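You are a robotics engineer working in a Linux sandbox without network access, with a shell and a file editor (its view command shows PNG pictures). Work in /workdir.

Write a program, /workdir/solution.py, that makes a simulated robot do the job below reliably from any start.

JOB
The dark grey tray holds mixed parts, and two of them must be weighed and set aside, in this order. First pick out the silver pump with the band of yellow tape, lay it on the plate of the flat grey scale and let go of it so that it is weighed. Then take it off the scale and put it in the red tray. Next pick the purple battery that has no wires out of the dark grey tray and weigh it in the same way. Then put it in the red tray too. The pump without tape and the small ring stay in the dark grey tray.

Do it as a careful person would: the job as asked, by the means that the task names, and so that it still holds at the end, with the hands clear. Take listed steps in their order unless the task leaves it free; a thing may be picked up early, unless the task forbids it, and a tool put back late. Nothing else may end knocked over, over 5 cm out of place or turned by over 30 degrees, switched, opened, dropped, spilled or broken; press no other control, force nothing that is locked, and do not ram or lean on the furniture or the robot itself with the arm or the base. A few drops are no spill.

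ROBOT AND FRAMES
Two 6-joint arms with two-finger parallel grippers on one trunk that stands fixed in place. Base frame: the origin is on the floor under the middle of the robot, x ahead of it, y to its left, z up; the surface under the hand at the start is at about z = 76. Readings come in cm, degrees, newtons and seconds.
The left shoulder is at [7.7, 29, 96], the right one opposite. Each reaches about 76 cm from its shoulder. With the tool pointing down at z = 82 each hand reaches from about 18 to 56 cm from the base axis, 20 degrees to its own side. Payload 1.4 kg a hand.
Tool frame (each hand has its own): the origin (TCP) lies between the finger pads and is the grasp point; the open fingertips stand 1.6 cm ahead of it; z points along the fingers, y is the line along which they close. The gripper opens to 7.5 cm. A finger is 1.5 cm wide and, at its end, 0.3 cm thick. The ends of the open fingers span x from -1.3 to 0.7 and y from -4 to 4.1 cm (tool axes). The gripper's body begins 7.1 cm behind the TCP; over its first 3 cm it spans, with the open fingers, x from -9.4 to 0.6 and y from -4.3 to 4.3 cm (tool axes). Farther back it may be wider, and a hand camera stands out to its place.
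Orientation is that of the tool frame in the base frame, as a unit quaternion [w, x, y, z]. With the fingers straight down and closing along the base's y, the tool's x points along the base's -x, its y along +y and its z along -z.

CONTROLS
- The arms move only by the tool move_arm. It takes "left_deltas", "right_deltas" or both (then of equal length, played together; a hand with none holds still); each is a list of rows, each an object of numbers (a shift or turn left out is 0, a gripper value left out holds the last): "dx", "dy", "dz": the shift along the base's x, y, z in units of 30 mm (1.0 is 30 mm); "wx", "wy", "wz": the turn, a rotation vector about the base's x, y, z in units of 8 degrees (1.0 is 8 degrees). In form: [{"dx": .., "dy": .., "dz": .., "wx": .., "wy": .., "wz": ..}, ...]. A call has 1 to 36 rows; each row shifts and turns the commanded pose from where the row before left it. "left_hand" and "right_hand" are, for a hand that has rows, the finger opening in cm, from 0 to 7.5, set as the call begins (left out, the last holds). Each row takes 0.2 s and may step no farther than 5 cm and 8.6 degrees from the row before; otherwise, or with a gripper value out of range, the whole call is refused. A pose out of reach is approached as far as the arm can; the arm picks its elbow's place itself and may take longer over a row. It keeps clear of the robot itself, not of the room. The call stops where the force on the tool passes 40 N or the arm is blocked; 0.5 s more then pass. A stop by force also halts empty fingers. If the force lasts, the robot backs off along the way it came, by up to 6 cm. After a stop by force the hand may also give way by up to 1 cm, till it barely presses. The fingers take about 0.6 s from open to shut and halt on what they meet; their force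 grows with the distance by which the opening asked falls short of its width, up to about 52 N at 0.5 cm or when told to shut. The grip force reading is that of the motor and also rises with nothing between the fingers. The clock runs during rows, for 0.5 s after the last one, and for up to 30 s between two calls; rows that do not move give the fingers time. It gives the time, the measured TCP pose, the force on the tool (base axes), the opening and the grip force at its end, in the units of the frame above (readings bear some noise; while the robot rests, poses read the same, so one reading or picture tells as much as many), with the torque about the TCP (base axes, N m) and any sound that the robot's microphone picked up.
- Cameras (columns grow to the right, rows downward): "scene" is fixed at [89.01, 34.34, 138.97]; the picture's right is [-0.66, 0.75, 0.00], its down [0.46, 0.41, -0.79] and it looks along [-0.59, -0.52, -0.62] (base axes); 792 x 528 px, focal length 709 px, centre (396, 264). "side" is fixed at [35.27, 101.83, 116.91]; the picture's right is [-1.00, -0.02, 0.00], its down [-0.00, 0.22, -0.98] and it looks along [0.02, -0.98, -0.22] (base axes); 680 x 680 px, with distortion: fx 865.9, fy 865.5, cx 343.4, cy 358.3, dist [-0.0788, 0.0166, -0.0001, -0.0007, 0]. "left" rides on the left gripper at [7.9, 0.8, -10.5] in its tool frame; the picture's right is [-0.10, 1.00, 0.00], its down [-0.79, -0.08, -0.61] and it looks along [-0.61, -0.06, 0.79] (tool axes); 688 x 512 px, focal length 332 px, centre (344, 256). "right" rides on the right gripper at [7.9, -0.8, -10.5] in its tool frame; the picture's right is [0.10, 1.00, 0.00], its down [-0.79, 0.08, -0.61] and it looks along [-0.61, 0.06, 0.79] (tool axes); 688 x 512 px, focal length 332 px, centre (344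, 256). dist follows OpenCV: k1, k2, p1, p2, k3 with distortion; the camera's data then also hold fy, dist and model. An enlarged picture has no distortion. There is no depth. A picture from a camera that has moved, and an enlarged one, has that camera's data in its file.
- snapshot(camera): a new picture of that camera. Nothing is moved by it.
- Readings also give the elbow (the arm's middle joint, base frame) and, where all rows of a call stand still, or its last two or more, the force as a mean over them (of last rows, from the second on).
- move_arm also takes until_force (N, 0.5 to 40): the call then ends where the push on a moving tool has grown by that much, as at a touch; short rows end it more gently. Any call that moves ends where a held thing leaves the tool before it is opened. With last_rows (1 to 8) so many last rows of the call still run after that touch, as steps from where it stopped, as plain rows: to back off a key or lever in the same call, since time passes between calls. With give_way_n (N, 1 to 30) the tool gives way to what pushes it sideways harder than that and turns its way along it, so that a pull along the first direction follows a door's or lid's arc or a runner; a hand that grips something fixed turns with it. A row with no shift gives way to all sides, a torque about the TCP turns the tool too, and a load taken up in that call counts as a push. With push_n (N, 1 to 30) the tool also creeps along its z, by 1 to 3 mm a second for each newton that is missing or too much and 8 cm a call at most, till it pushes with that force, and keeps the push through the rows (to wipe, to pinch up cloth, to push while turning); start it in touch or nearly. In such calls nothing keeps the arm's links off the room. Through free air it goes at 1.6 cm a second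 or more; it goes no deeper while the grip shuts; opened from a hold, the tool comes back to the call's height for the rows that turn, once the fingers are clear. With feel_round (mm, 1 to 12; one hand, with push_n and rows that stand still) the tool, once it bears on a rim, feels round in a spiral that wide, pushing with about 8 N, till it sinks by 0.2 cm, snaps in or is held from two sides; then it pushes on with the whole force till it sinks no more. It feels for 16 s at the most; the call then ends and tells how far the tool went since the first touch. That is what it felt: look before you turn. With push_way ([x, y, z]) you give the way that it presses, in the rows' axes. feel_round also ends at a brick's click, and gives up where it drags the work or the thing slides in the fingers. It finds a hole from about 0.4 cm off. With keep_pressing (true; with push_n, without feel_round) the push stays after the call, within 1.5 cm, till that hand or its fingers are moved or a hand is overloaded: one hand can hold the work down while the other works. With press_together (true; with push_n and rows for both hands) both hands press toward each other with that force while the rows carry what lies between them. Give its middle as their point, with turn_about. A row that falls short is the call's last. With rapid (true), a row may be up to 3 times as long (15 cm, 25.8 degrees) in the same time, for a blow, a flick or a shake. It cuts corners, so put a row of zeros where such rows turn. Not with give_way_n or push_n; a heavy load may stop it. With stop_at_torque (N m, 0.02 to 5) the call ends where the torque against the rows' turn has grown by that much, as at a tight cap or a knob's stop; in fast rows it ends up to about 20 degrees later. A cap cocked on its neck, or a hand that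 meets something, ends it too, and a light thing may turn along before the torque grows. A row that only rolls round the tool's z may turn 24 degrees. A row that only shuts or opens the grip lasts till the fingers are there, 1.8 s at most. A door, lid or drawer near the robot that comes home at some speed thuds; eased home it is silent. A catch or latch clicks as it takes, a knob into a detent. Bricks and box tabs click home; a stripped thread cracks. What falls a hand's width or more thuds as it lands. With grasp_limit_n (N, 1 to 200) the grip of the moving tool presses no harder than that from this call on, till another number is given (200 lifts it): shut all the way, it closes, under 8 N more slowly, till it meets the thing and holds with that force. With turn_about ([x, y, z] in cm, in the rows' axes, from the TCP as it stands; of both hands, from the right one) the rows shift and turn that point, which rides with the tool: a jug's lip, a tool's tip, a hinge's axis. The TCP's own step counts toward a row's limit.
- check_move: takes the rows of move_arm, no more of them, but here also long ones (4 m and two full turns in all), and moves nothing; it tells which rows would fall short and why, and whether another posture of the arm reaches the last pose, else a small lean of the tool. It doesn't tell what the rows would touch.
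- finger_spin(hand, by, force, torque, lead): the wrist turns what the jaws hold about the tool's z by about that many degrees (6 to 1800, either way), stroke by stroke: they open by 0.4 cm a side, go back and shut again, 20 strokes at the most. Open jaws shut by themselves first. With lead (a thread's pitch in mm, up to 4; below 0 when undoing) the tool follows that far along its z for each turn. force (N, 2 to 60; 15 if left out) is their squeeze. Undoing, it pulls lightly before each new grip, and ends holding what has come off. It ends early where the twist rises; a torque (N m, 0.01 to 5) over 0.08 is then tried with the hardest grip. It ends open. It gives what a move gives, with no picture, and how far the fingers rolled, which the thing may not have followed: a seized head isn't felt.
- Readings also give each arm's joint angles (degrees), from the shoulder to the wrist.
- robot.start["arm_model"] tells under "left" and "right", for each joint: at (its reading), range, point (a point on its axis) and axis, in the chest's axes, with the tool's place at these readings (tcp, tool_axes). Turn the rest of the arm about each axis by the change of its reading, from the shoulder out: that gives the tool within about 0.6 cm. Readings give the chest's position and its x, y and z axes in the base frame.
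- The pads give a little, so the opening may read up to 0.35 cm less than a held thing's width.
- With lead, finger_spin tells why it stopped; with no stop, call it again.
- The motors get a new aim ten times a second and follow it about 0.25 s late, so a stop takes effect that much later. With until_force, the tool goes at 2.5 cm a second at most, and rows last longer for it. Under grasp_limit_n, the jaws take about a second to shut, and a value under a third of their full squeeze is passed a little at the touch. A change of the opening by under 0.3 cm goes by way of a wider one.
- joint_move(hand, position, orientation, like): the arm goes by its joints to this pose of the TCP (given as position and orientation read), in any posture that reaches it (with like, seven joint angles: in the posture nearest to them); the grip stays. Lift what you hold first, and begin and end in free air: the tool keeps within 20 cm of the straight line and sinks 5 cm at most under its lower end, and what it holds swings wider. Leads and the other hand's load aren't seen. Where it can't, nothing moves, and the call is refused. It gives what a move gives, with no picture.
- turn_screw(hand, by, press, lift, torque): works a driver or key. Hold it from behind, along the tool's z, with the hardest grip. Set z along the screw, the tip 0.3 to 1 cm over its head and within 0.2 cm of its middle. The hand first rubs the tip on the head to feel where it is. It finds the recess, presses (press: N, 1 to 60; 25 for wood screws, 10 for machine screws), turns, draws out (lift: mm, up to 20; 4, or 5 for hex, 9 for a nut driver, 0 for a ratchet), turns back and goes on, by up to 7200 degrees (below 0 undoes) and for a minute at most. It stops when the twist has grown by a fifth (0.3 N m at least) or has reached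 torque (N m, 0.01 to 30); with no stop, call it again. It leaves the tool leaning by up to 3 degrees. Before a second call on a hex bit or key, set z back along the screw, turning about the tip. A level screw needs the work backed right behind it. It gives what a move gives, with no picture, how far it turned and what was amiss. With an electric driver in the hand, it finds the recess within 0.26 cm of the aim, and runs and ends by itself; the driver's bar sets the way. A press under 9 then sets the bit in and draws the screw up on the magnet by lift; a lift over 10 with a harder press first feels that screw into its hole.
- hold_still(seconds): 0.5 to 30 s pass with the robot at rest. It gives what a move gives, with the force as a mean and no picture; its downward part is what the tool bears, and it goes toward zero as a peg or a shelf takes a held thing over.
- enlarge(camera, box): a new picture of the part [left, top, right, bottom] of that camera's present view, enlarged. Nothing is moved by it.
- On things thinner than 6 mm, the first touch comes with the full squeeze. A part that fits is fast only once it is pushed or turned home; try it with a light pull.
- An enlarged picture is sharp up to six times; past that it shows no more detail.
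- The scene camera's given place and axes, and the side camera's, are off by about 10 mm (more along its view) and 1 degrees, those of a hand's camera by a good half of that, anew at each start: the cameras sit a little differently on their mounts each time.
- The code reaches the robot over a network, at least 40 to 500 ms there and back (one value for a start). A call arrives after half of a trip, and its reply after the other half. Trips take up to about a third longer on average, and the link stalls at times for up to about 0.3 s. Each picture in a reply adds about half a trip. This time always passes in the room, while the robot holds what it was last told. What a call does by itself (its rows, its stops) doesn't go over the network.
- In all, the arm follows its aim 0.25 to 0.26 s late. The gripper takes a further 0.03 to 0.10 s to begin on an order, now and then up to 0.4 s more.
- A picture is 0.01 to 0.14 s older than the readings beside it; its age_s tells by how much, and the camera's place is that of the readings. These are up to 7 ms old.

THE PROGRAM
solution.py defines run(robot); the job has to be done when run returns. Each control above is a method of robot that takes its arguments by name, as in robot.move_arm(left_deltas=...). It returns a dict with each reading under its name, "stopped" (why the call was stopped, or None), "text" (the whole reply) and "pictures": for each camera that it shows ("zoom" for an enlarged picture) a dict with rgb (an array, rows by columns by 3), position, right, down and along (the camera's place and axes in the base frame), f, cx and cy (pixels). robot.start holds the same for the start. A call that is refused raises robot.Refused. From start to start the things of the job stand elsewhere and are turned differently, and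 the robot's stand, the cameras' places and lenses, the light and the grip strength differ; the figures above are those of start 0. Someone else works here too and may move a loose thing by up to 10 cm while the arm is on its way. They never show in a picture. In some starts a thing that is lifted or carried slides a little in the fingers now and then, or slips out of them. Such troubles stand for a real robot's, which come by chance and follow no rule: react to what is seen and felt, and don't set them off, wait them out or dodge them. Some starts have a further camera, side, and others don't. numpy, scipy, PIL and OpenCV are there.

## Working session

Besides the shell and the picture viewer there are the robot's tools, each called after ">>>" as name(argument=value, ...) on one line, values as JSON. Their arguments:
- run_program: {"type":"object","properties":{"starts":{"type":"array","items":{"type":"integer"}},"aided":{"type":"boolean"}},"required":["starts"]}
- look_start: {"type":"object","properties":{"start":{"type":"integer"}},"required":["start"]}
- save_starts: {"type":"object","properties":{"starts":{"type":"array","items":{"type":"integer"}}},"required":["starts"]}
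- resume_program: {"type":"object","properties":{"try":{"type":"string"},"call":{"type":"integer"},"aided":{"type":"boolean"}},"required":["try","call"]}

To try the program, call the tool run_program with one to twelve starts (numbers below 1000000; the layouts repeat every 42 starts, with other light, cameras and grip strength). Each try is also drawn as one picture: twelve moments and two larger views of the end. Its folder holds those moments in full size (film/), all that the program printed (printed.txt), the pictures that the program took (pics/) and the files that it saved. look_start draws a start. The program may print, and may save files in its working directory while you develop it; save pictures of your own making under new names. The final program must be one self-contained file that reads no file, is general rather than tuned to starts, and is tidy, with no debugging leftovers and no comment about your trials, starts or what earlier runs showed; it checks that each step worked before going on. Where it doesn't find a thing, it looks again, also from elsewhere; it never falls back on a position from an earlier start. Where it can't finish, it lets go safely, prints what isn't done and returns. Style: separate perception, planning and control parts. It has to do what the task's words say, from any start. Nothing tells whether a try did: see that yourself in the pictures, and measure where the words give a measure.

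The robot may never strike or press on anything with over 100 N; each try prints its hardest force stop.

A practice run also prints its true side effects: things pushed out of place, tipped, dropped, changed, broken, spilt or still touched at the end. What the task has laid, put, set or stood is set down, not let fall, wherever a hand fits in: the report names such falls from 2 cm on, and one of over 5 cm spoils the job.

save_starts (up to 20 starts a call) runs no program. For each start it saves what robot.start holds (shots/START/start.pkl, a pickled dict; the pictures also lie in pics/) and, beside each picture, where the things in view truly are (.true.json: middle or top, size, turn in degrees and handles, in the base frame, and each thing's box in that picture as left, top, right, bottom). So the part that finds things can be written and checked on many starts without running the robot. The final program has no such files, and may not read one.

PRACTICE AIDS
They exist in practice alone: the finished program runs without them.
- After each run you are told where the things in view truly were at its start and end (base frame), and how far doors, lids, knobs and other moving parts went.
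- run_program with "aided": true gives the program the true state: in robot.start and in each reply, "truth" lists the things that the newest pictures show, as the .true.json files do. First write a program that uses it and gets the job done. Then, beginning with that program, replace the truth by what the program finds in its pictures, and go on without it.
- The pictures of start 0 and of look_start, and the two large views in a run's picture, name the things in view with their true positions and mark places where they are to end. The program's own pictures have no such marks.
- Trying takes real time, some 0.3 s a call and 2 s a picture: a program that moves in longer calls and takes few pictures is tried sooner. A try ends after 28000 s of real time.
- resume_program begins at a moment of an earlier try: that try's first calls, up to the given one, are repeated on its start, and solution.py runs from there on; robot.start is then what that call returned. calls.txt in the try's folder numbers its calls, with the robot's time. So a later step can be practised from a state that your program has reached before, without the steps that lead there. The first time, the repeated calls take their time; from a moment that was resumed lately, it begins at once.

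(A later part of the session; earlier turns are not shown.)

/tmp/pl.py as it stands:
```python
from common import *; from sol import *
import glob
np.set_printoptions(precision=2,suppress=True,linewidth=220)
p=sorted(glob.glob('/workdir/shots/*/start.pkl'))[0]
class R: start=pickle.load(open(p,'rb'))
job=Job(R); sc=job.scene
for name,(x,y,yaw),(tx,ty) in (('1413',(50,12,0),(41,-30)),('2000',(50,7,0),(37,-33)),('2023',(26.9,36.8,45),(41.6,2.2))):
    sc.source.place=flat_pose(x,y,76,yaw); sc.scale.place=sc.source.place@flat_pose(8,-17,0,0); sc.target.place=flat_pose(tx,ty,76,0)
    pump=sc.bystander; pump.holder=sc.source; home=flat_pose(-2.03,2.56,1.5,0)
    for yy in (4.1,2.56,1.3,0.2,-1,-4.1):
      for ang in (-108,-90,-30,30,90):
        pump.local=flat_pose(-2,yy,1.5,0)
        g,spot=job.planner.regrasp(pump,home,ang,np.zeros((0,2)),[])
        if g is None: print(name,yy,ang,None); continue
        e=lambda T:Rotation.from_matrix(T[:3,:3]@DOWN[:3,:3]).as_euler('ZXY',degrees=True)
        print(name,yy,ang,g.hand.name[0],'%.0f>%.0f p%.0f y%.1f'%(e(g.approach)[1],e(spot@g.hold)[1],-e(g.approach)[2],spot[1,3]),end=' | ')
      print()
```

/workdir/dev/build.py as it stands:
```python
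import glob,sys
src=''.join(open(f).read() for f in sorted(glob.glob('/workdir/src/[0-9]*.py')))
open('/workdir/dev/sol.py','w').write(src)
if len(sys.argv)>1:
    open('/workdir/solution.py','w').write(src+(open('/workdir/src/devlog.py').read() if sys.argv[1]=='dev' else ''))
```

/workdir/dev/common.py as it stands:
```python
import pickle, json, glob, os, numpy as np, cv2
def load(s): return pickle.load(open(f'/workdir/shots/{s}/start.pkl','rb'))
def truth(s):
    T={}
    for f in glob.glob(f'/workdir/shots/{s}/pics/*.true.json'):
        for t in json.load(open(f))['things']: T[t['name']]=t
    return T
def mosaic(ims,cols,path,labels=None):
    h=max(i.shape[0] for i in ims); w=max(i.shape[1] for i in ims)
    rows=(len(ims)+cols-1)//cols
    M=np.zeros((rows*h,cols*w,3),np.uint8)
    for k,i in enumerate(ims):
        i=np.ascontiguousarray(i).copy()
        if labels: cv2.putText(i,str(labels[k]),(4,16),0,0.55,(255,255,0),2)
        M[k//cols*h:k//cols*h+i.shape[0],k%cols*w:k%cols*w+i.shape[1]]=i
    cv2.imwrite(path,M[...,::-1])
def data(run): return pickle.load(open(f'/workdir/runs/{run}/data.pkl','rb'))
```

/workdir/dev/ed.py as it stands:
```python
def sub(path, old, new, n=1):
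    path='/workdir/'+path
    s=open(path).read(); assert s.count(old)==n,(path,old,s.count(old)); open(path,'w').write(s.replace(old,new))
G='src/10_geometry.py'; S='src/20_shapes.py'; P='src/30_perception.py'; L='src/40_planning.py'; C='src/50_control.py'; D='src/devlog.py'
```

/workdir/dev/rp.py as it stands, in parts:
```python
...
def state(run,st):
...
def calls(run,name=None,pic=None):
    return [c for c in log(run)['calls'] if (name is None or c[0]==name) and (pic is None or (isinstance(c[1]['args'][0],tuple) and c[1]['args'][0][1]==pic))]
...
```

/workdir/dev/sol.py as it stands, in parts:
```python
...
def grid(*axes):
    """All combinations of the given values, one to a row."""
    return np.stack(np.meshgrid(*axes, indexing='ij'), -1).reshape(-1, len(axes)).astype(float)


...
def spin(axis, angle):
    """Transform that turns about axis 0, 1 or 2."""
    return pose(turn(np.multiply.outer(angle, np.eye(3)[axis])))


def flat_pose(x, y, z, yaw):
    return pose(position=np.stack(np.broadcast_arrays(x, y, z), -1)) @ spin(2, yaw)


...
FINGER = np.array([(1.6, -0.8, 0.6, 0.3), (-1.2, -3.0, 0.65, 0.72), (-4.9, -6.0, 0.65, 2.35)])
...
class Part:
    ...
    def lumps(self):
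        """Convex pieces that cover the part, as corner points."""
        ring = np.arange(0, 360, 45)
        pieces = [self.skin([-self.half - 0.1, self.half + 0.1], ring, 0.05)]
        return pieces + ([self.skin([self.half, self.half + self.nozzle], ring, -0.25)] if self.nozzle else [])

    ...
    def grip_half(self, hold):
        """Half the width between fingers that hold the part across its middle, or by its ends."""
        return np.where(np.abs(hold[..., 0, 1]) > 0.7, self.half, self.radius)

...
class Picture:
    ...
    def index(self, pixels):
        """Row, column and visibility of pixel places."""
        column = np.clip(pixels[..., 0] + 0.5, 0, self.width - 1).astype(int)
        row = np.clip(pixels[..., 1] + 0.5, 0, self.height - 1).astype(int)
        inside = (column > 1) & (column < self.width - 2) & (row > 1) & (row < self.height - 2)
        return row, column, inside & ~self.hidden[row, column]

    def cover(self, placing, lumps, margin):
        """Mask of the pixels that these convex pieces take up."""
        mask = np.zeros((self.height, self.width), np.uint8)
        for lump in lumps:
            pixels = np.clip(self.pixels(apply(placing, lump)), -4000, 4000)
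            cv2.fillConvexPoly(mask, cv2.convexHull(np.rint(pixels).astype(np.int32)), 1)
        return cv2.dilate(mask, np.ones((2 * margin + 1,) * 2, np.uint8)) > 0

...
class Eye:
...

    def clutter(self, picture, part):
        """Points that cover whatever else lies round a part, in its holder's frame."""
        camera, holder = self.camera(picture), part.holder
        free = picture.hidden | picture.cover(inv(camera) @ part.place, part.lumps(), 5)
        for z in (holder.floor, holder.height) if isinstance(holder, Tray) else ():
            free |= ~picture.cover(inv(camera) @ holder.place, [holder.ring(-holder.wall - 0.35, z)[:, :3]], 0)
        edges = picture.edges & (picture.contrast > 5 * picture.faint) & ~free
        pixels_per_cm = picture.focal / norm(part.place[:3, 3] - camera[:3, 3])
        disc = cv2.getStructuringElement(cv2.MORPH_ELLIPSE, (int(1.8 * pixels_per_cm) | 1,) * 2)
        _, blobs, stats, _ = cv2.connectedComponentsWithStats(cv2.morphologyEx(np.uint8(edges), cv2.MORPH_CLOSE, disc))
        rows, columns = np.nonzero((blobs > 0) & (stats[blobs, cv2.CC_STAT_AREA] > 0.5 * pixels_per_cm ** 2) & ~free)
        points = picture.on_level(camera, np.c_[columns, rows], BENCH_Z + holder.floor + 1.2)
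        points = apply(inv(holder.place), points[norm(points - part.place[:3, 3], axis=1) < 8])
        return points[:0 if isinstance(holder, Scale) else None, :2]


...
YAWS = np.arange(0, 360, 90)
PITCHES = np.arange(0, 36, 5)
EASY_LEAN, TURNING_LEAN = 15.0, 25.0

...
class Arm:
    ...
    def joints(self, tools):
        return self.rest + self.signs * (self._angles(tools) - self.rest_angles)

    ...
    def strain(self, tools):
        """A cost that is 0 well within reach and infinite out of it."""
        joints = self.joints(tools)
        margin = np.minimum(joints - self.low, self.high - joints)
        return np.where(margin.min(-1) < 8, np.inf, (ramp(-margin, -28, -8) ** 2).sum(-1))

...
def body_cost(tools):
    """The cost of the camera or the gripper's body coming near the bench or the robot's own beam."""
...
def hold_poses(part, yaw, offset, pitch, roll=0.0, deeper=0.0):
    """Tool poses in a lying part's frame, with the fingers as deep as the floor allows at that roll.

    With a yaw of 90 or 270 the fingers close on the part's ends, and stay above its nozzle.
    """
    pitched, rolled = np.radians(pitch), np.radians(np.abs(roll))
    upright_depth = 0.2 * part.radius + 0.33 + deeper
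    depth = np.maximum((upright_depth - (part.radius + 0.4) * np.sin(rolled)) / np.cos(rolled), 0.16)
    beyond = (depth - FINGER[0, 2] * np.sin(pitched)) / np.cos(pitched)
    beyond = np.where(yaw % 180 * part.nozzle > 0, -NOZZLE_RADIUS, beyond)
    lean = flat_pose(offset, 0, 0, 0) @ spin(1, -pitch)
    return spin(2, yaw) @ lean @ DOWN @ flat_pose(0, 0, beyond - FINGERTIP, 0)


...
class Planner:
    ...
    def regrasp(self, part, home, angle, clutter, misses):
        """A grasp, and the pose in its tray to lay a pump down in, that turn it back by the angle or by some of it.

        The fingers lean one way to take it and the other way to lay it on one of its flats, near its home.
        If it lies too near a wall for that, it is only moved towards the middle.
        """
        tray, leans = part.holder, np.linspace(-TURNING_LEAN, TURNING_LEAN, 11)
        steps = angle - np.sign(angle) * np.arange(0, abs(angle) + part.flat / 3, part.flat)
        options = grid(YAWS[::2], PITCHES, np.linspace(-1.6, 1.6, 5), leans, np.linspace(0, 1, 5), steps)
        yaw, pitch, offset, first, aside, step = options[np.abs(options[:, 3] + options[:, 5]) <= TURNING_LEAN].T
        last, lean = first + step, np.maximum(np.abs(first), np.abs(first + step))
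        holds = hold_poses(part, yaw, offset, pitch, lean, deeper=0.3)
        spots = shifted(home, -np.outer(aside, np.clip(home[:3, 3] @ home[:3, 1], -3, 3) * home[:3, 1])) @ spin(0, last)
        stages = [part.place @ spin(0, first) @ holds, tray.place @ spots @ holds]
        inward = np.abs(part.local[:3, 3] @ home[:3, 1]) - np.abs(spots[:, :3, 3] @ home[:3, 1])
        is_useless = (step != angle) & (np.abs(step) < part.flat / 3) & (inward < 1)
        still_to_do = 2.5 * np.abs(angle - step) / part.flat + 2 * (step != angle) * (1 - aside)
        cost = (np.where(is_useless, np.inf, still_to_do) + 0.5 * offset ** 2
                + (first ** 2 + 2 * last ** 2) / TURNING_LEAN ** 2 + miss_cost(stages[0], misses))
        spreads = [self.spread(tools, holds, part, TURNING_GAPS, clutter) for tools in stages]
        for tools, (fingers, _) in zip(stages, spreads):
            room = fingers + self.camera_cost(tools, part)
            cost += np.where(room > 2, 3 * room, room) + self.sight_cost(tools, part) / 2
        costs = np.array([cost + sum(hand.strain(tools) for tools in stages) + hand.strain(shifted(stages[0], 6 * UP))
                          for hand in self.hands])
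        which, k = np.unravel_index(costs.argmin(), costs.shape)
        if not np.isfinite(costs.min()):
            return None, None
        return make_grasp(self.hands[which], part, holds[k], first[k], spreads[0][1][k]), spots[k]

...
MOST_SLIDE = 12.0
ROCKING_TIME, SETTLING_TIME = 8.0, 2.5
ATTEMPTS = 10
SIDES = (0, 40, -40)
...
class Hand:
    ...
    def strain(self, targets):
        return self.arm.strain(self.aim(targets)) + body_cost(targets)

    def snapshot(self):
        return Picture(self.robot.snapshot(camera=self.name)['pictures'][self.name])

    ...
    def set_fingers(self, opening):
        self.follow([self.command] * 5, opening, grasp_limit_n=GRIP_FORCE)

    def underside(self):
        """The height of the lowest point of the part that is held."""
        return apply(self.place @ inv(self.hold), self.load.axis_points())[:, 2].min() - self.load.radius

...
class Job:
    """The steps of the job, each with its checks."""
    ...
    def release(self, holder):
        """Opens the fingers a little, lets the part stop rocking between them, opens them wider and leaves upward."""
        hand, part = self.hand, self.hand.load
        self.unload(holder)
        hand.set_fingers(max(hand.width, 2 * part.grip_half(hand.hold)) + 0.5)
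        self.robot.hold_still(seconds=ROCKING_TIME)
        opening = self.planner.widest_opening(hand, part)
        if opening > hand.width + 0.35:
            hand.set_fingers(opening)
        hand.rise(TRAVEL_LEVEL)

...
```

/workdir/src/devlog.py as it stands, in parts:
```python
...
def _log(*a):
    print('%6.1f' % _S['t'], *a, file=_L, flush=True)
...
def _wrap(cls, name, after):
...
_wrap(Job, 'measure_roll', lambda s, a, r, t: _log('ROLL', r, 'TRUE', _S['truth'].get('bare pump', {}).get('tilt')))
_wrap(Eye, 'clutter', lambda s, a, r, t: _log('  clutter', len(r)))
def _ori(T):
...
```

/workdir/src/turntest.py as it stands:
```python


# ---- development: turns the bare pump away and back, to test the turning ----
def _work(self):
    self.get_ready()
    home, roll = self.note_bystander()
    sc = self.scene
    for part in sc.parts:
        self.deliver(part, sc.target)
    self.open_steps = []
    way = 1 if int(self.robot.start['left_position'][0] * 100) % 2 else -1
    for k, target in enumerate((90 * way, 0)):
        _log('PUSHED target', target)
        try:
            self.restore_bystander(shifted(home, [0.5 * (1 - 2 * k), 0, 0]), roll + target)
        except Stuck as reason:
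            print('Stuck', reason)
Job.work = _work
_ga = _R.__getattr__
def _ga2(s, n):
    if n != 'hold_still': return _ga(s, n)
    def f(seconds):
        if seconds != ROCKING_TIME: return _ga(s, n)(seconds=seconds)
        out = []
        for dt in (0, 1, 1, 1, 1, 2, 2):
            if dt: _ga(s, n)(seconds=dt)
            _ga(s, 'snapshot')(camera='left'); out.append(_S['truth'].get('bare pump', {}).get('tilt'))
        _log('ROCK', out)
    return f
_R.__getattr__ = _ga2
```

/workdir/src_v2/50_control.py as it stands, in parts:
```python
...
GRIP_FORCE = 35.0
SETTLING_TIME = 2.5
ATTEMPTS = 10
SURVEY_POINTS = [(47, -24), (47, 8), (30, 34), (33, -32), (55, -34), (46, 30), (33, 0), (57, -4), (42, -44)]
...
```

```bash
cd /workdir/dev; cat > /tmp/pl2.py <<'E'
from common import *; from sol import *
import glob
np.set_printoptions(precision=1,suppress=True,linewidth=220)
p=sorted(glob.glob('/workdir/shots/*/start.pkl'))[0]
class R: start=pickle.load(open(p,'rb'))
job=Job(R); sc=job.scene; h=job.hands[0]
print(h.arm.low,h.arm.high)
T=flat_pose(26.9,36.8,76,45)@flat_pose(-2,0,1.5,0); pump=sc.bystander
for pitch in (-20,-10,0,10):
  for roll in (-25,-15,-5,5,15,25):
    t=T@spin(0,roll)@hold_poses(pump,0,0,pitch,roll)
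    print(pitch,roll,h.arm.joints(t),h.arm.strain(t).round(2),body_cost(t).round(2))
E
PYTHONPATH=.:$PYTHONPATH python3 /tmp/pl2.py; ls -la ../runs/042_*; ls ../runs/*/log.pkl | wc -l; grep -E "track_part|detect_part" ../runs/042_start2023/log.txt | head -30 | cut -c1-100
```

```text
[-148.  -88.   24.  -88.    2. -118.] [173. 118. 175.  88. 178. 118.]
-20 -25 [-37.8  30.8 126.7  41.3  64.1  -1.6] 0.0 inf
-20 -15 [-32.8  29.3 125.8  42.2  71.9   6.8] 0.0 2.16
-20 -5 [-27.7  30.  124.   43.9  79.6  14.8] 0.0 0.69
-20 5 [-22.9  31.9 120.9  47.6  87.   22.5] 0.0 0.69
-20 15 [-18.4  35.1 116.3  53.2  93.7  30. ] 0.0 1.39
-20 25 [-14.5  39.9 111.2  59.2  99.7  37.7] 0.0 inf
-10 -25 [-38.6  21.  136.9  30.1  64.3   2.4] 0.0 inf
-10 -15 [-32.4  19.4 135.7  31.7  73.3  10.3] 0.0 inf
-10 -5 [-26.2  20.4 133.3  34.2  82.1  17.8] 0.0 0.83
-10 5 [-20.5  22.9 129.6  38.7  90.3  25. ] 0.0 0.02
-10 15 [-15.2  26.8 124.5  45.   97.7  32.3] 0.0 0.04
-10 25 [-10.7  32.5 118.8  51.7 104.2  39.5] 0.0 0.6
0 -25 [-39.   11.4 147.2  18.6  65.1   6.7] 0.0 inf
0 -15 [-31.5   9.5 145.5  21.3  75.4  14. ] 0.0 inf
0 -5 [-24.1  11.  142.6  24.6  85.3  21. ] 0.0 inf
0 5 [-17.4  14.2 138.3  29.8  94.4  27.7] 0.0 0.88
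0 15 [-11.3  18.9 132.7  36.9 102.4  34.6] 0.0 0.04
0 25 [ -6.3  25.6 126.3  44.3 109.3  41.5] 0.0 0.0
10 -25 [-38.7   1.8 157.5   7.   66.8  11.4] 0.27 inf
10 -15 [-29.7  -0.2 155.3  11.1  78.5  18.1] 0.17 inf
10 -5 [-21.    2.  151.7  15.2  89.5  24.5] 0.06 inf
10 5 [-13.4   6.1 146.8  21.1  99.4  30.7] 0.0 inf
10 15 [ -6.8  11.7 140.6  28.9 107.9  37.1] 0.0 1.08
10 25 [ -1.4  19.5 133.7  37.  114.9  43.6] 0.0 0.18
../runs/042_start2000:
total 83332
drwxr-xr-x   4 agent agent     4096 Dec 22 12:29 .
drwxr-xr-x 162 agent agent     4096 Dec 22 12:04 ..
-rw-r--r--   1 agent agent    13627 Jan  1  1970 calls.txt
drwxr-xr-x   2 agent agent     4096 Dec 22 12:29 film
-rw-r--r--   1 agent agent  1466735 Jan  1  1970 film.png
-rw-r--r--   1 agent agent 83508150 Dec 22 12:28 log.pkl
-rw-r--r--   1 agent agent    94506 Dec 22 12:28 log.txt
-rw-r--r--   1 agent agent    94600 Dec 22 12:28 moves.pkl
drwxr-xr-x   2 agent agent    20480 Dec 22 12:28 pics
-rw-r--r--   1 agent agent        0 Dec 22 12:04 printed.txt
-rw-r--r--   1 agent agent    98969 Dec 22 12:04 solution.py

../runs/042_start2023:
total 80996
drwxr-xr-x   4 agent agent     4096 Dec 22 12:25 .
drwxr-xr-x 162 agent agent     4096 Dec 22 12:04 ..
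-rw-r--r--   1 agent agent    13992 Jan  1  1970 calls.txt
drwxr-xr-x   2 agent agent     4096 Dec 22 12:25 film
-rw-r--r--   1 agent agent  1407717 Jan  1  1970 film.png
-rw-r--r--   1 agent agent 81181519 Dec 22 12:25 log.pkl
-rw-r--r--   1 agent agent    95612 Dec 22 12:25 log.txt
-rw-r--r--   1 agent agent    89890 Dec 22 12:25 moves.pkl
drwxr-xr-x   2 agent agent    20480 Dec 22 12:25 pics
-rw-r--r--   1 agent agent       61 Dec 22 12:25 printed.txt
-rw-r--r--   1 agent agent    98969 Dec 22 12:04 solution.py
54
  24.3   detect_part pic7 taped pump 78/99/100 53/100/100 83/100/100 ('dark grey tray', '(-1.47 -2.4
  36.0   detect_part pic13 taped pump 77/100/100 55/100/100 80/100/100 ('dark grey tray', '(-1.47 -2
  39.2   track_part pic14 True 65/100/100 (-1.47 -2.35 1.50 y-3.7 p-0.0) TRUE (-1.36 -2.38 1.50 y-4.
  41.6   track_part pic15 True 67/100/100 (-1.49 -2.34 1.50 y-3.6 p-0.0) TRUE (-1.36 -2.38 1.50 y-4.
  44.1   track_part pic16 True 73/100/100 (-1.50 -2.34 1.50 y-3.4 p-0.0) TRUE (-1.36 -2.38 1.50 y-4.
  52.7   track_part pic17 True 75/100/100 (-1.49 -2.34 1.50 y-3.4 p-0.0) TRUE (-1.36 -2.38 1.50 y-4.
 119.5   detect_part pic25 taped pump 71/96/100 45/95/100 84/96/100 ('red tray', '(-0.11 1.16 1.50 y
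 123.7   track_part pic26 True 75/95/100 (-0.05 1.22 1.50 y-29.2 p0.0) TRUE (-0.00 1.01 1.50 y-30.0 
 127.9   detect_part pic27 bare battery 61/100/100 45/99/100 61/100/100 ('dark grey tray', '(5.42 -0
 131.9   track_part pic28 True 71/98/100 (5.41 -0.09 1.02 y91.2 p-0.0) TRUE (5.37 -0.14 1.00 y-89.0 
 134.3   track_part pic29 True 79/97/100 (5.41 -0.10 1.02 y91.1 p-0.1) TRUE (5.37 -0.14 1.00 y-89.0 
 136.8   track_part pic30 True 78/94/84 (5.42 -0.09 1.02 y91.1 p-0.2) TRUE (5.37 -0.14 1.00 y-89.0 p
 138.8   track_part pic31 True 84/95/100 (5.41 -0.09 1.02 y91.1 p-0.2) TRUE (5.37 -0.14 1.00 y-89.0 
 145.0   track_part pic32 True 81/95/100 (5.41 -0.09 1.02 y91.0 p-0.3) TRUE (5.37 -0.14 1.00 y-89.0 
 171.0   detect_part pic35 taped pump 73/100/100 37/100/100 93/100/100 ('red tray', '(-0.09 1.22 1.5
 210.5   detect_part pic40 bare battery 89/96/100 88/94/100 92/93/100 ('red tray', '(-2.22 -2.21 1.0
 214.6   track_part pic41 True 89/94/100 (-2.23 -2.20 1.02 y-14.2 p-0.0) TRUE (-2.28 -2.32 1.00 y166
 230.5   track_part pic48 True 70/99/100 (-2.08 2.57 1.50 y-0.7 p-0.0) TRUE (-1.93 2.62 1.50 y-0.0 p
 232.9   track_part pic49 True 78/97/100 (-2.09 2.57 1.50 y-0.6 p-0.0) TRUE (-1.93 2.62 1.50 y-0.0 p
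 235.3   track_part pic50 True 79/88/100 (-2.10 2.56 1.50 y-0.6 p-0.0) TRUE (-1.93 2.62 1.50 y-0.0 p
 242.8   track_part pic51 True 86/76/100 (-2.11 2.61 1.50 y0.4 p-0.0) TRUE (-1.93 2.62 1.50 y-0.0 p0
 307.8   track_part pic60 True 76/99/100 (-1.28 0.02 1.50 y-1.2 p-0.2) TRUE (-1.22 -0.03 1.50 y-2.0 
 310.2   track_part pic61 True 74/97/100 (-1.37 0.04 1.50 y-0.9 p-0.1) TRUE (-1.22 -0.03 1.50 y-2.0 
 312.6   track_part pic62 True 82/94/100 (-1.37 0.04 1.50 y-0.9 p-0.1) TRUE (-1.22 -0.03 1.50 y-2.0 
 320.0   track_part pic63 True 79/81/100 (-1.37 0.03 1.50 y-1.0 p-0.1) TRUE (-1.22 -0.03 1.50 y-2.0 
 386.6   track_part pic72 True 78/98/100 (-1.35 -0.02 1.50 y-1.6 p-0.1) TRUE (-1.29 0.02 1.50 y-1.0 
 388.9   track_part pic73 True 75/97/100 (-1.42 0.02 1.50 y-0.4 p-0.1) TRUE (-1.29 0.02 1.50 y-1.0 p
 391.4   track_part pic74 True 82/95/100 (-1.43 0.01 1.50 y-0.5 p-0.1) TRUE (-1.29 0.02 1.50 y-1.0 p
 398.8   track_part pic75 True 86/82/100 (-1.43 0.01 1.50 y-0.5 p-0.1) TRUE (-1.29 0.02 1.50 y-1.0 p
 466.4   track_part pic84 True 81/98/100 (-1.31 -0.22 1.50 y-1.8 p-0.2) TRUE (-1.22 -0.19 1.50 y-1.0
```

```bash
cd /workdir/dev; ls ../runs/042_start2023/pics | sed -n 1,6p; grep -n -B1 -A3 hold_still ../runs/042_start2023/calls.txt | head -20; cat > /tmp/rk.py <<'E'
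import cv2,numpy as np,glob,re
for run in ('042_start2023','042_start2000'):
    fs=sorted(glob.glob(f'/workdir/runs/{run}/pics/*_left.png'))
    import json
    prev=None;row=[]
    for f in fs:
        im=cv2.GaussianBlur(cv2.imread(f).astype(np.float32),(0,0),0.8); j=json.load(open(f[:-4]+'.json')); pos=np.array(j['position'])
        if prev is not None and np.linalg.norm(pos-prev[1])<0.1:
            d=np.abs(cv2.blur(im-prev[0],(3,3))).mean(2); c=d[120:300,300:390]
            row.append('%s:%.1f/%.0f/%.0f/%.0f'%(f.split('/')[-1][:3],np.median(d),np.percentile(d,99),np.percentile(c,90),np.percentile(c,97)))
        elif row: print(run,*row); row=[]
        prev=im,pos
E
python3 /tmp/rk.py
```

```text
000_left.json
000_left.png
000_right.json
000_right.png
000_scene.json
000_scene.png
74-74 93.9 s snapshot
75:75 95.7 s hold_still
76-76 95.9 s snapshot
77:77 97.7 s hold_still
78-78 98.0 s snapshot
79:79 99.8 s hold_still
80-80 100.0 s snapshot
81:81 101.8 s hold_still
82-82 102.0 s snapshot
83:83 104.8 s hold_still
84-84 105.1 s snapshot
85:85 107.9 s hold_still
86-86 108.1 s snapshot
87-87 110.3 s move_arm
88-88 110.5 s snapshot
--
93-93 119.8 s snapshot
94:94 123.7 s hold_still
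95-95 124.0 s snapshot
96-96 124.5 s snapshot
042_start2023 018:5.4/14/12/14
042_start2023 026:1.1/5/3/5
042_start2023 066:5.6/14/10/11 067:4.7/12/8/10
042_start2023 071:0.8/2/2/2
042_start2023 074:3.4/7/6/7
042_start2023 078:1.0/3/2/2
042_start2023 087:4.5/38/36/54 088:9.7/21/18/20 091:6.8/16/13/17 093:0.4/5/4/7 095:5.1/12/10/13 098:3.5/9/8/11 100:0.4/7/5/9 103:5.9/14/12/16 105:7.3/63/49/62
042_start2023 114:4.7/9/7/12 115:2.1/4/3/5
042_start2023 153:4.1/9/6/7 154:2.5/7/4/5
042_start2023 157:6.7/13/10/13
042_start2023 161:7.6/15/12/15
042_start2023 164:6.3/13/9/12
042_start2023 172:3.7/45/24/34 173:1.1/3/2/2 175:10.8/24/14/19 177:16.0/34/20/27 179:14.1/31/17/25 181:6.6/15/8/11 184:4.2/12/6/9 186:2.2/8/3/5 188:1.9/58/32/40
042_start2023 196:6.6/12/9/14
042_start2023 200:4.6/11/7/9
042_start2023 243:1.2/4/3/3
042_start2023 252:1.6/58/26/43 253:1.2/4/3/4 255:3.4/12/9/13 257:10.6/33/20/27 259:9.5/30/19/26 261:1.5/7/4/7 263:1.3/10/6/9 266:2.4/11/7/11 268:5.2/79/30/39
042_start2023 272:6.1/17/12/15
042_start2023 315:4.5/15/10/12
042_start2023 323:6.8/79/34/58 324:3.5/11/7/9 326:7.2/25/15/19 328:5.7/20/12/16 330:0.7/6/3/5 333:4.2/15/10/12 335:11.0/35/22/28 337:7.7/25/16/21
042_start2023 343:3.6/11/7/9
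042_start2023 386:1.2/4/2/3
042_start2023 395:4.5/89/67/127 396:2.5/8/5/6 398:4.1/14/9/12 400:1.3/5/3/5 402:2.5/9/5/7 404:0.4/3/2/3 406:3.1/11/7/9 409:1.9/7/4/6 411:0.5/72/19/28
042_start2023 415:6.9/20/13/18
042_start2023 458:3.3/11/8/9
042_start2023 466:0.6/37/14/22 467:8.1/28/17/21 469:3.4/13/8/10 471:1.0/5/3/5 473:2.3/8/6/8 476:7.9/27/17/21 478:12.9/43/28/34 480:3.6/13/9/13 482:1.7/59/28/39
042_start2023 486:5.8/16/12/16
042_start2023 497:6.5/16/12/17
042_start2023 542:8.0/24/18/21
042_start2023 551:6.7/22/14/18 553:5.0/32/17/27 555:3.8/13/9/12 558:2.4/8/6/8 560:0.6/6/3/5 562:6.4/22/15/19 564:3.3/11/8/11
042_start2023 570:0.4/3/1/2
042_start2023 613:3.2/9/8/9
042_start2023 622:7.4/71/71/92 623:10.6/29/25/31 625:4.4/39/55/79 627:1.8/60/87/113 629:5.9/16/17/24 631:8.2/80/112/140 633:3.6/67/97/124 635:2.2/55/80/108 637:5.6/162/169/210
042_start2023 641:1.5/5/3/4
042_start2023 686:7.2/22/16/19
042_start2023 694:4.0/31/16/25 695:5.7/18/12/15 697:2.5/10/7/12 699:2.6/10/7/11 701:3.9/13/9/13 703:0.6/7/5/8 705:2.3/11/7/12 707:3.1/12/9/13 709:5.1/84/37/52
042_start2023 713:0.6/3/1/2
042_start2000 028:6.0/13/12/13
042_start2000 114:1.3/3/2/2 117:6.4/15/7/8 119:1.3/3/2/2 121:0.4/2/1/1 124:1.8/4/2/3 126:0.5/2/1/1
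042_start2000 211:4.3/10/5/6 213:0.3/1/1/1 215:5.8/14/7/8 217:8.2/19/10/11 219:7.3/17/9/9 222:5.8/14/7/7
042_start2000 236:4.2/10/9/10
042_start2000 284:0.8/3/2/2
042_start2000 293:0.8/83/36/63 294:8.7/27/17/21 296:7.3/24/15/20 298:1.2/11/5/10 300:7.3/23/15/21 302:3.9/14/8/12 305:6.8/21/14/19 307:1.2/12/6/12 309:8.4/168/36/50
042_start2000 313:3.8/11/6/10
042_start2000 359:4.2/12/8/10
042_start2000 367:0.9/4/2/4 369:0.7/8/3/7 371:7.1/22/13/17 374:8.9/27/17/21 376:5.2/16/10/14 378:0.8/9/4/7 380:1.6/9/5/8 382:4.0/191/42/56
042_start2000 386:0.4/7/2/6
042_start2000 438:1.5/6/3/4
042_start2000 445:5.9/104/34/51 446:3.3/11/6/8 448:3.0/11/7/11 450:8.3/26/16/21 452:6.3/20/12/17 454:2.1/9/5/10 456:4.9/17/10/15 459:8.7/28/17/24 461:10.5/171/38/63
042_start2000 465:2.8/10/6/9
042_start2000 476:2.3/8/5/7
042_start2000 524:1.1/9/3/8
042_start2000 532:6.7/17/10/13 535:0.4/7/5/9 537:3.1/9/6/10 539:4.8/13/8/12 541:4.6/13/8/12 543:7.9/22/14/18 545:0.7/8/5/10 547:2.0/205/40/58
042_start2000 551:0.7/7/3/7
042_start2000 601:3.0/8/6/8
042_start2000 609:2.6/77/40/60 610:0.9/5/3/5 612:0.7/13/7/11 614:4.9/16/11/15 616:11.4/32/22/30 618:2.0/15/9/12 620:3.4/21/12/19 622:0.8/20/9/16 625:6.1/186/44/54
042_start2000 629:13.7/31/22/29
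042_start2000 673:14.5/37/26/32
042_start2000 680:4.3/62/24/41 681:1.8/5/3/4 683:0.6/6/4/6 685:4.5/13/8/10 687:0.4/6/3/6 689:6.2/17/10/12 692:0.5/7/4/6 694:1.7/8/4/7
042_start2000 700:6.2/14/11/14
```

```bash
cd /workdir/dev; cat > /tmp/rk.py <<'E'
import cv2,numpy as np,glob,re,json
for run in ('042_start2023','042_start2000'):
    fs=sorted(glob.glob(f'/workdir/runs/{run}/pics/*_left.png'))
    prev=None;row=[]
    for f in fs:
        im=cv2.GaussianBlur(cv2.imread(f).astype(np.float32),(0,0),0.8); j=json.load(open(f[:-4]+'.json')); pos=np.array(j['position'])
        if prev is not None and np.linalg.norm(pos-prev[1])<0.1:
            a,b=[x[170:330,300:390] for x in (im,prev[0])]
            row.append('%s:%.0f'%(f.split('/')[-1][:3],1000*(1-np.corrcoef(a.ravel(),b.ravel())[0,1])))
        elif row:
            if len(row)>3: print(run,*row)
            row=[]
        prev=im,pos
ims=[cv2.imread(f'/workdir/runs/042_start2023/pics/{k}_left.png')[100:400,200:500] for k in ('622','625','627','631','088','177','470','697') if glob.glob(f'/workdir/runs/042_start2023/pics/{k}_left.png')]
cv2.imwrite('/tmp/a.png',np.vstack([np.hstack(ims[:3]),np.hstack(ims[3:6])]))
E
python3 /tmp/rk.py; awk '$1>672 && $1<697' ../runs/042_start2023/log.txt | cut -c1-200
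```

```text
042_start2023 087:126 088:0 091:3 093:2 095:2 098:2 100:3 103:5 105:194
042_start2023 172:103 173:0 175:1 177:1 179:1 181:1 184:2 186:1 188:115
042_start2023 252:47 253:0 255:3 257:6 259:5 261:2 263:2 266:2 268:54
042_start2023 323:79 324:1 326:3 328:3 330:1 333:2 335:6 337:4
042_start2023 395:314 396:0 398:1 400:1 402:1 404:1 406:1 409:1 411:39
042_start2023 466:24 467:2 469:1 471:1 473:1 476:3 478:7 480:2 482:70
042_start2023 551:2 553:12 555:1 558:1 560:1 562:3 564:1
042_start2023 622:122 623:5 625:69 627:135 629:5 631:227 633:163 635:132 637:793
042_start2023 694:25 695:2 697:2 699:2 701:2 703:2 705:3 707:3 709:93
042_start2000 114:1 117:0 119:0 121:0 124:0 126:0
042_start2000 211:0 213:0 215:0 217:0 219:0 222:0
042_start2000 293:158 294:1 296:3 298:4 300:4 302:3 305:5 307:4 309:103
042_start2000 367:1 369:3 371:2 374:2 376:3 378:3 380:3 382:138
042_start2000 445:120 446:1 448:3 450:3 452:3 454:3 456:4 459:4 461:88
042_start2000 532:1 535:2 537:2 539:2 541:2 543:3 545:3 547:91
042_start2000 609:162 610:1 612:6 614:5 616:6 618:6 620:11 622:8 625:138
042_start2000 680:131 681:1 683:3 685:3 687:4 689:3 692:4 694:4
 673.4 #565 l 2 [26.22 36.02 79.33 yaw43.5 roll-5.4 pitch2.1] lag [-0.07  0.1  -0.17 -0.36 -0.01 -0.36] w2.35 g33 F [ 2.  2. -2.]
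 674.5 #566 l 1 [26.44 36.07 79.22 yaw43.5 roll-5.6 pitch2.7] lag [ 0.15  0.15  0.02 -0.1  -0.65 -0.34] w2.35 g33 F [-0.  1.  1.]
 675.6 #567 l 1 [26.37 36.06 78.97 yaw43.5 roll-5.6 pitch2.7] lag [ 0.08  0.14  0.07 -0.1  -0.65 -0.34] w2.35 g33 F [-1.  0.  2.]
 676.8 #568 l 1 [26.41 36.05 78.85 yaw43.5 roll-5.6 pitch2.7] lag [ 0.12  0.13  0.25 -0.1  -0.65 -0.34] w2.35 g32 F [-1.  1.  4.]
 677.9 #569 l 1 [26.38 36.06 78.86 yaw43.6 roll-5.6 pitch2.7] lag [ 0.09  0.14 -0.16 -0.11 -0.65 -0.24] w2.35 g33 F [-1. -1.  0.]
 677.9    WATCH 0.10285873946334334 ('yellow', [41.2, 3.3, 77.5], 62.0, 0) ('bare b', [44.0, 0.0, 77.0], -102.0, 0) ('bare p', [26.4, 36.1, 77.7], 45.0, 59)
 680.4 #571 l 5 [26.39 36.02 78.86 yaw43.4 roll-5.5 pitch2.8] lag [ 0.1   0.1  -0.16  0.   -0.61 -0.45] w2.91 g0 F [-1. -1.  0.]
 680.4    WATCH None ('yellow', [41.2, 3.3, 77.5], 62.0, 0) ('bare b', [44.0, 0.0, 77.0], -102.0, 0) ('bare p', [26.5, 35.9, 77.5], 45.0, 68)
 695.1 ROCK [68, 60, 53, 54, 72, 67, 66]
```

View /tmp/a.png

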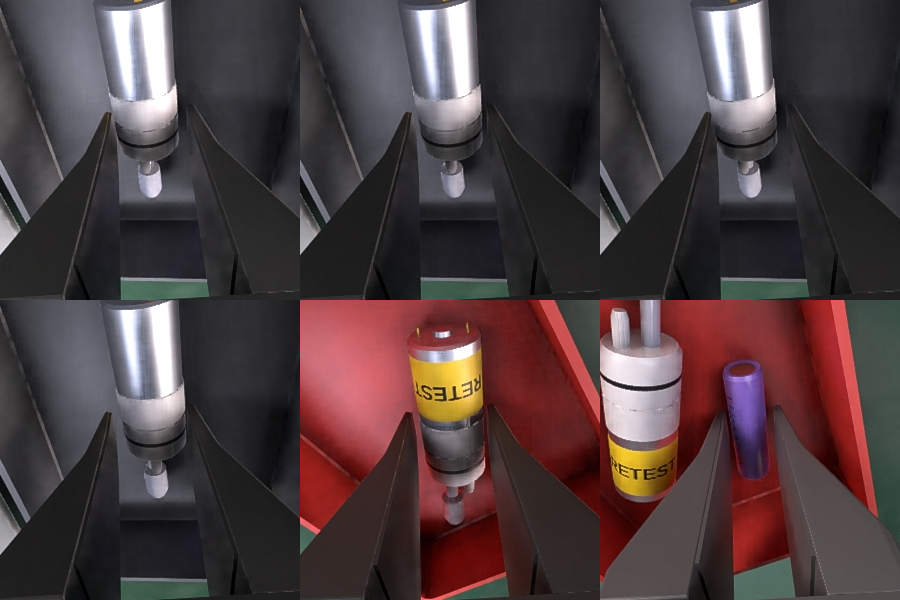

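```bash
cd /workdir/dev; cat > /tmp/e.py <<'E'
from ed import *
sub(C,'''        """Opens the fingers a little, lets the part stop rocking between them, opens them wider and leaves upward."""
''','''        """Lets go, opens the fingers as far as there is room, and leaves upward."""
''')
sub(C,'''        hand.set_fingers(max(hand.width, 2 * part.grip_half(hand.hold)) + 0.5)
        self.robot.hold_still(seconds=ROCKING_TIME)
''','''        hand.let_go(part)
''')
sub(C,"ROCKING_TIME, SETTLING_TIME = 8.0, 2.5\n","SETTLING_TIME = 2.5\n")
sub(C,'''    def underside(self):
''','''    def let_go(self, part):
        """Opens the fingers a little. A part that rocks between them would roll away, so they shut again to calm it."""
        opening = max(self.width, 2 * part.grip_half(self.hold)) + 0.5
        self.set_fingers(opening)
        for _ in range(3):
            pictures = []
            for pause in (0.5, 0.5, 0.9):
                self.robot.hold_still(seconds=pause)
                pictures.append(self.snapshot())
            if self.eye.is_still(pictures, part, self.hold):
                break
            self.set_fingers(0)
            self.set_fingers(opening)

    def underside(self):
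''')
sub(P,'''    def clutter(self, picture, part):
''','''    def is_still(self, pictures, part, hold):
        """Whether a part between the fingers looks the same in all the pictures, whatever their exposure."""
        region = pictures[0].cover(inv(hold @ self.mount), part.lumps(), 8)
        return np.corrcoef([picture.smooth[region].ravel() for picture in pictures]).min() > 0.97

    def clutter(self, picture, part):
''')
sub(L,"    beyond = (depth - FINGER[0, 2] * np.sin(pitched)) / np.cos(pitched)\n",
"    beyond = (depth - np.where(pitch < 0, *FINGER[0, 1:3]) * np.sin(pitched)) / np.cos(pitched)\n")
sub(L,"PITCHES = np.arange(0, 36, 5)\n","PITCHES, TURNING_PITCHES = np.arange(0, 36, 5), np.arange(-15, 36, 5)\n")
sub(L,"grid(YAWS[::2], PITCHES, np.linspace(-1.6, 1.6, 5), leans,","grid(YAWS[::2], TURNING_PITCHES, np.linspace(-1.6, 1.6, 5), leans,")
sub(D,"_wrap(Eye, 'clutter',","""def _still(s, a, r, t):
    region = a[0][0].cover(inv(a[2] @ s.mount), a[1].lumps(), 8)
    _log('STILL', 'pic%d' % a[0][0].k, a[1].name, r, '%.3f' % np.corrcoef([p.smooth[region].ravel() for p in a[0]]).min())
_wrap(Eye, 'is_still', _still)
_wrap(Eye, 'clutter',""")
s=open('/workdir/src/turntest.py').read(); open('/workdir/src/turntest.py','w').write(s[:s.index('_ga = ')])
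E
PYTHONPATH=.:$PYTHONPATH python3 /tmp/e.py; python3 build.py final;  awk 'length>120 {print FILENAME": "FNR}' ../src/[0-9]*.py
sed -i "s/(('1413',(50,12,0),(41,-30)),('2000',(50,7,0),(37,-33)),/(('1413',(50,12,0),(41,-30)),/; s/(-108,-90,-30,30,90)/(-123,-90,-30,30,90)/; s/' y%.1f'/' y%.1f'/" /tmp/pl.py; sed -i "s/'%.0f>%.0f p%.0f y%.1f'%(/'o%.1f %.0f>%.0f p%.0f y%.1f'%(g.hold[0,3],/" /tmp/pl.py; PYTHONPATH=.:$PYTHONPATH python3 /tmp/pl.py
cat > /tmp/rk2.py <<'E'
from rp import *
import glob,json
for run in ('042_start2023','042_start2000'):
    hs=calls(run,'held_part')
    rocks=[int(l.split()[0]) for l in open(f'/workdir/runs/{run}/calls.txt') if 'hold_still' in l]
    groups=np.split(rocks,np.nonzero(np.diff(rocks)>2)[0]+1)
    fs=sorted(glob.glob(f'/workdir/runs/{run}/pics/*_left.png'))
    series=[];prev=None
    for f in fs:
        pos=np.array(json.load(open(f[:-4]+'.json'))['position'])
        if prev is None or norm(pos-prev)>0.1: series.append([])
        series[-1].append(f); prev=pos
    series=[s for s in series if len(s)>6]
    for g,s in zip([g for g in groups if len(g)>3],series):
        c=[c for c in hs if c[3]<g[0]][-1]; e,a=state(run,c[1]); P=a[0]
        region=P.cover(inv(a[2]@e.mount),a[1].lumps(),8)
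        ims=[cv2.GaussianBlur(cv2.imread(f).astype(np.float32),(0,0),0.8)[region].ravel() for f in s[2:7]]
        print(run,a[1].name,s[2][-12:-9],[round(np.corrcoef(ims[k:k+3]).min(),3) for k in range(3)])
E
PYTHONPATH=.:$PYTHONPATH python3 /tmp/rk2.py
```

```text
1413 4.1 -123 l o-0.4 25>-8 p15 y0.0 | 1413 4.1 -90 l o-0.4 25>-5 p15 y0.0 | 1413 4.1 -30 l o-0.4 25>-5 p15 y1.3 | 1413 4.1 30 l o-0.2 10>10 p10 y0.0 | 1413 4.1 90 l o-0.2 10>10 p10 y0.0 | 
1413 2.56 -123 l o-0.4 20>-13 p15 y0.0 | 1413 2.56 -90 l o-0.4 20>-10 p15 y0.0 | 1413 2.56 -30 l o-0.4 20>-10 p15 y1.3 | 1413 2.56 30 l o-0.2 5>5 p10 y0.0 | 1413 2.56 90 l o-0.2 5>5 p10 y0.0 | 
1413 1.3 -123 l o-0.5 20>-13 p20 y0.0 | 1413 1.3 -90 l o-0.5 20>-10 p20 y0.0 | 1413 1.3 -30 l o-0.5 20>-10 p20 y1.3 | 1413 1.3 30 l o-0.2 -15>15 p10 y2.6 | 1413 1.3 90 l o-0.2 -15>15 p10 y0.0 | 
1413 0.2 -123 l o-0.5 20>-13 p20 y0.0 | 1413 0.2 -90 l o-0.5 20>-10 p20 y0.0 | 1413 0.2 -30 l o-0.5 20>-10 p20 y1.3 | 1413 0.2 30 l o-0.1 -20>10 p5 y2.6 | 1413 0.2 90 l o-0.2 -20>10 p10 y0.0 | 
1413 -1 -123 l o-0.3 15>-18 p15 y0.0 | 1413 -1 -90 l o-0.3 15>-15 p15 y0.0 | 1413 -1 -30 l o-0.3 15>-15 p15 y0.6 | 1413 -1 30 l o-0.1 -20>10 p5 y2.6 | 1413 -1 90 l o-0.2 -20>10 p10 y0.0 | 
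1413 -4.1 -123 l o-0.3 -10>-13 p15 y0.0 | 1413 -4.1 -90 l o-0.2 -10>-10 p10 y0.0 | 1413 -4.1 -30 l o-0.2 -10>-10 p10 y0.0 | 1413 -4.1 30 l o-0.1 -25>5 p5 y1.9 | 1413 -4.1 90 l o-0.1 -25>5 p5 y0.0 | 
2023 4.1 -123 l o0.9 25>-8 p-5 y0.0 | 2023 4.1 -90 l o0.9 25>-5 p-5 y0.0 | 2023 4.1 -30 l o0.9 25>-5 p-5 y0.0 | 2023 4.1 30 l o1.0 15>15 p-10 y0.0 | 2023 4.1 90 l o1.0 15>15 p-10 y0.0 | 
2023 2.56 -123 l o0.9 25>-8 p-5 y0.0 | 2023 2.56 -90 l o0.9 25>-5 p-5 y0.0 | 2023 2.56 -30 l o0.9 25>-5 p-5 y0.0 | 2023 2.56 30 l o0.2 10>10 p-10 y0.0 | 2023 2.56 90 l o0.2 10>10 p-10 y0.0 | 
2023 1.3 -123 l o0.2 10>7 p-10 y0.0 | 2023 1.3 -90 l o0.9 25>-5 p-5 y0.0 | 2023 1.3 -30 l o0.9 25>-5 p-5 y0.0 | 2023 1.3 30 l o0.2 0>0 p-15 y0.0 | 2023 1.3 90 l o0.2 0>0 p-15 y0.0 | 
2023 0.2 -123 l o0.9 25>-8 p-5 y0.0 | 2023 0.2 -90 l o0.9 25>-5 p-5 y0.0 | 2023 0.2 -30 l o0.9 25>-5 p-5 y0.0 | 2023 0.2 30 l o1.0 -10>20 p-10 y2.6 | 2023 0.2 90 l o1.0 -10>20 p-10 y0.0 | 
2023 -1 -123 l o0.2 5>2 p-10 y0.0 | 2023 -1 -90 l o0.2 0>0 p-15 y0.0 | 2023 -1 -30 l o0.2 0>0 p-15 y0.0 | 2023 -1 30 l o0.2 0>0 p-15 y0.0 | 2023 -1 90 l o0.2 0>0 p-15 y0.0 | 
2023 -4.1 -123 l o1.0 -10>-13 p-10 y0.0 | 2023 -4.1 -90 l o1.0 -10>-10 p-10 y0.0 | 2023 -4.1 -30 l o1.0 -10>-10 p-10 y0.0 | 2023 -4.1 30 l o0.9 -25>5 p-5 y0.0 | 2023 -4.1 90 l o0.9 -25>5 p-5 y0.0 | 
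042_start2023 taped pump 088 [np.float64(0.993), np.float64(0.994), np.float64(0.994)]
042_start2023 bare battery 173 [np.float64(0.996), np.float64(0.996), np.float64(0.996)]
042_start2023 bare pump 253 [np.float64(0.992), np.float64(0.994), np.float64(0.992)]
042_start2023 bare pump 324 [np.float64(0.996), np.float64(0.995), np.float64(0.996)]
042_start2023 bare pump 396 [np.float64(0.999), np.float64(0.998), np.float64(0.999)]
042_start2023 bare pump 467 [np.float64(0.997), np.float64(0.997), np.float64(0.997)]
042_start2023 bare pump 553 [np.float64(0.997), np.float64(0.997), np.float64(0.995)]
042_start2023 bare pump 623 [np.float64(0.787), np.float64(0.787), np.float64(0.626)]
042_start2023 bare pump 695 [np.float64(0.993), np.float64(0.995), np.float64(0.995)]
042_start2000 taped pump 117 [np.float64(1.0), np.float64(1.0), np.float64(1.0)]
042_start2000 bare battery 213 [np.float64(0.999), np.float64(0.999), np.float64(0.999)]
042_start2000 bare pump 294 [np.float64(0.985), np.float64(0.984), np.float64(0.986)]
042_start2000 bare pump 369 [np.float64(0.994), np.float64(0.995), np.float64(0.993)]
042_start2000 bare pump 446 [np.float64(0.992), np.float64(0.993), np.float64(0.991)]
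042_start2000 bare pump 535 [np.float64(0.992), np.float64(0.992), np.float64(0.99)]
042_start2000 bare pump 610 [np.float64(0.98), np.float64(0.979), np.float64(0.975)]
042_start2000 bare pump 681 [np.float64(0.993), np.float64(0.993), np.float64(0.993)]
```

```bash
cd /workdir/dev; sed -i 's/for picture in pictures\]).min() > 0.97/for picture in pictures]).min() > 0.95/' ../src/30_perception.py; python3 build.py final; cp -r ../src ../src_v10; cp ../solution.py ../src_v10/solution_043.py; cd /workdir; awk 'length>120' solution.py; grep -n "0.95" solution.py; python3 -B -c "import solution; print('ok')"; python3 -m pyflakes solution.py 2>&1 | head; tail -12 solution.py
```

```text
810:        return np.corrcoef([picture.smooth[region].ravel() for picture in pictures]).min() > 0.95
ok
python3.13: No module named pyflakes
                print(f'Trouble on the way out: {reason}')
        for part, goal in self.open_steps:
            print(f'Not done: bringing the {part.name} to the {goal.name}.')


def run(robot):
    job = Job(robot)
    try:
        job.work()
    except Exception as reason:  # whatever stops the job, the hands must still let go safely
        print(f'Stopping: {reason}')
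    job.finish()
```

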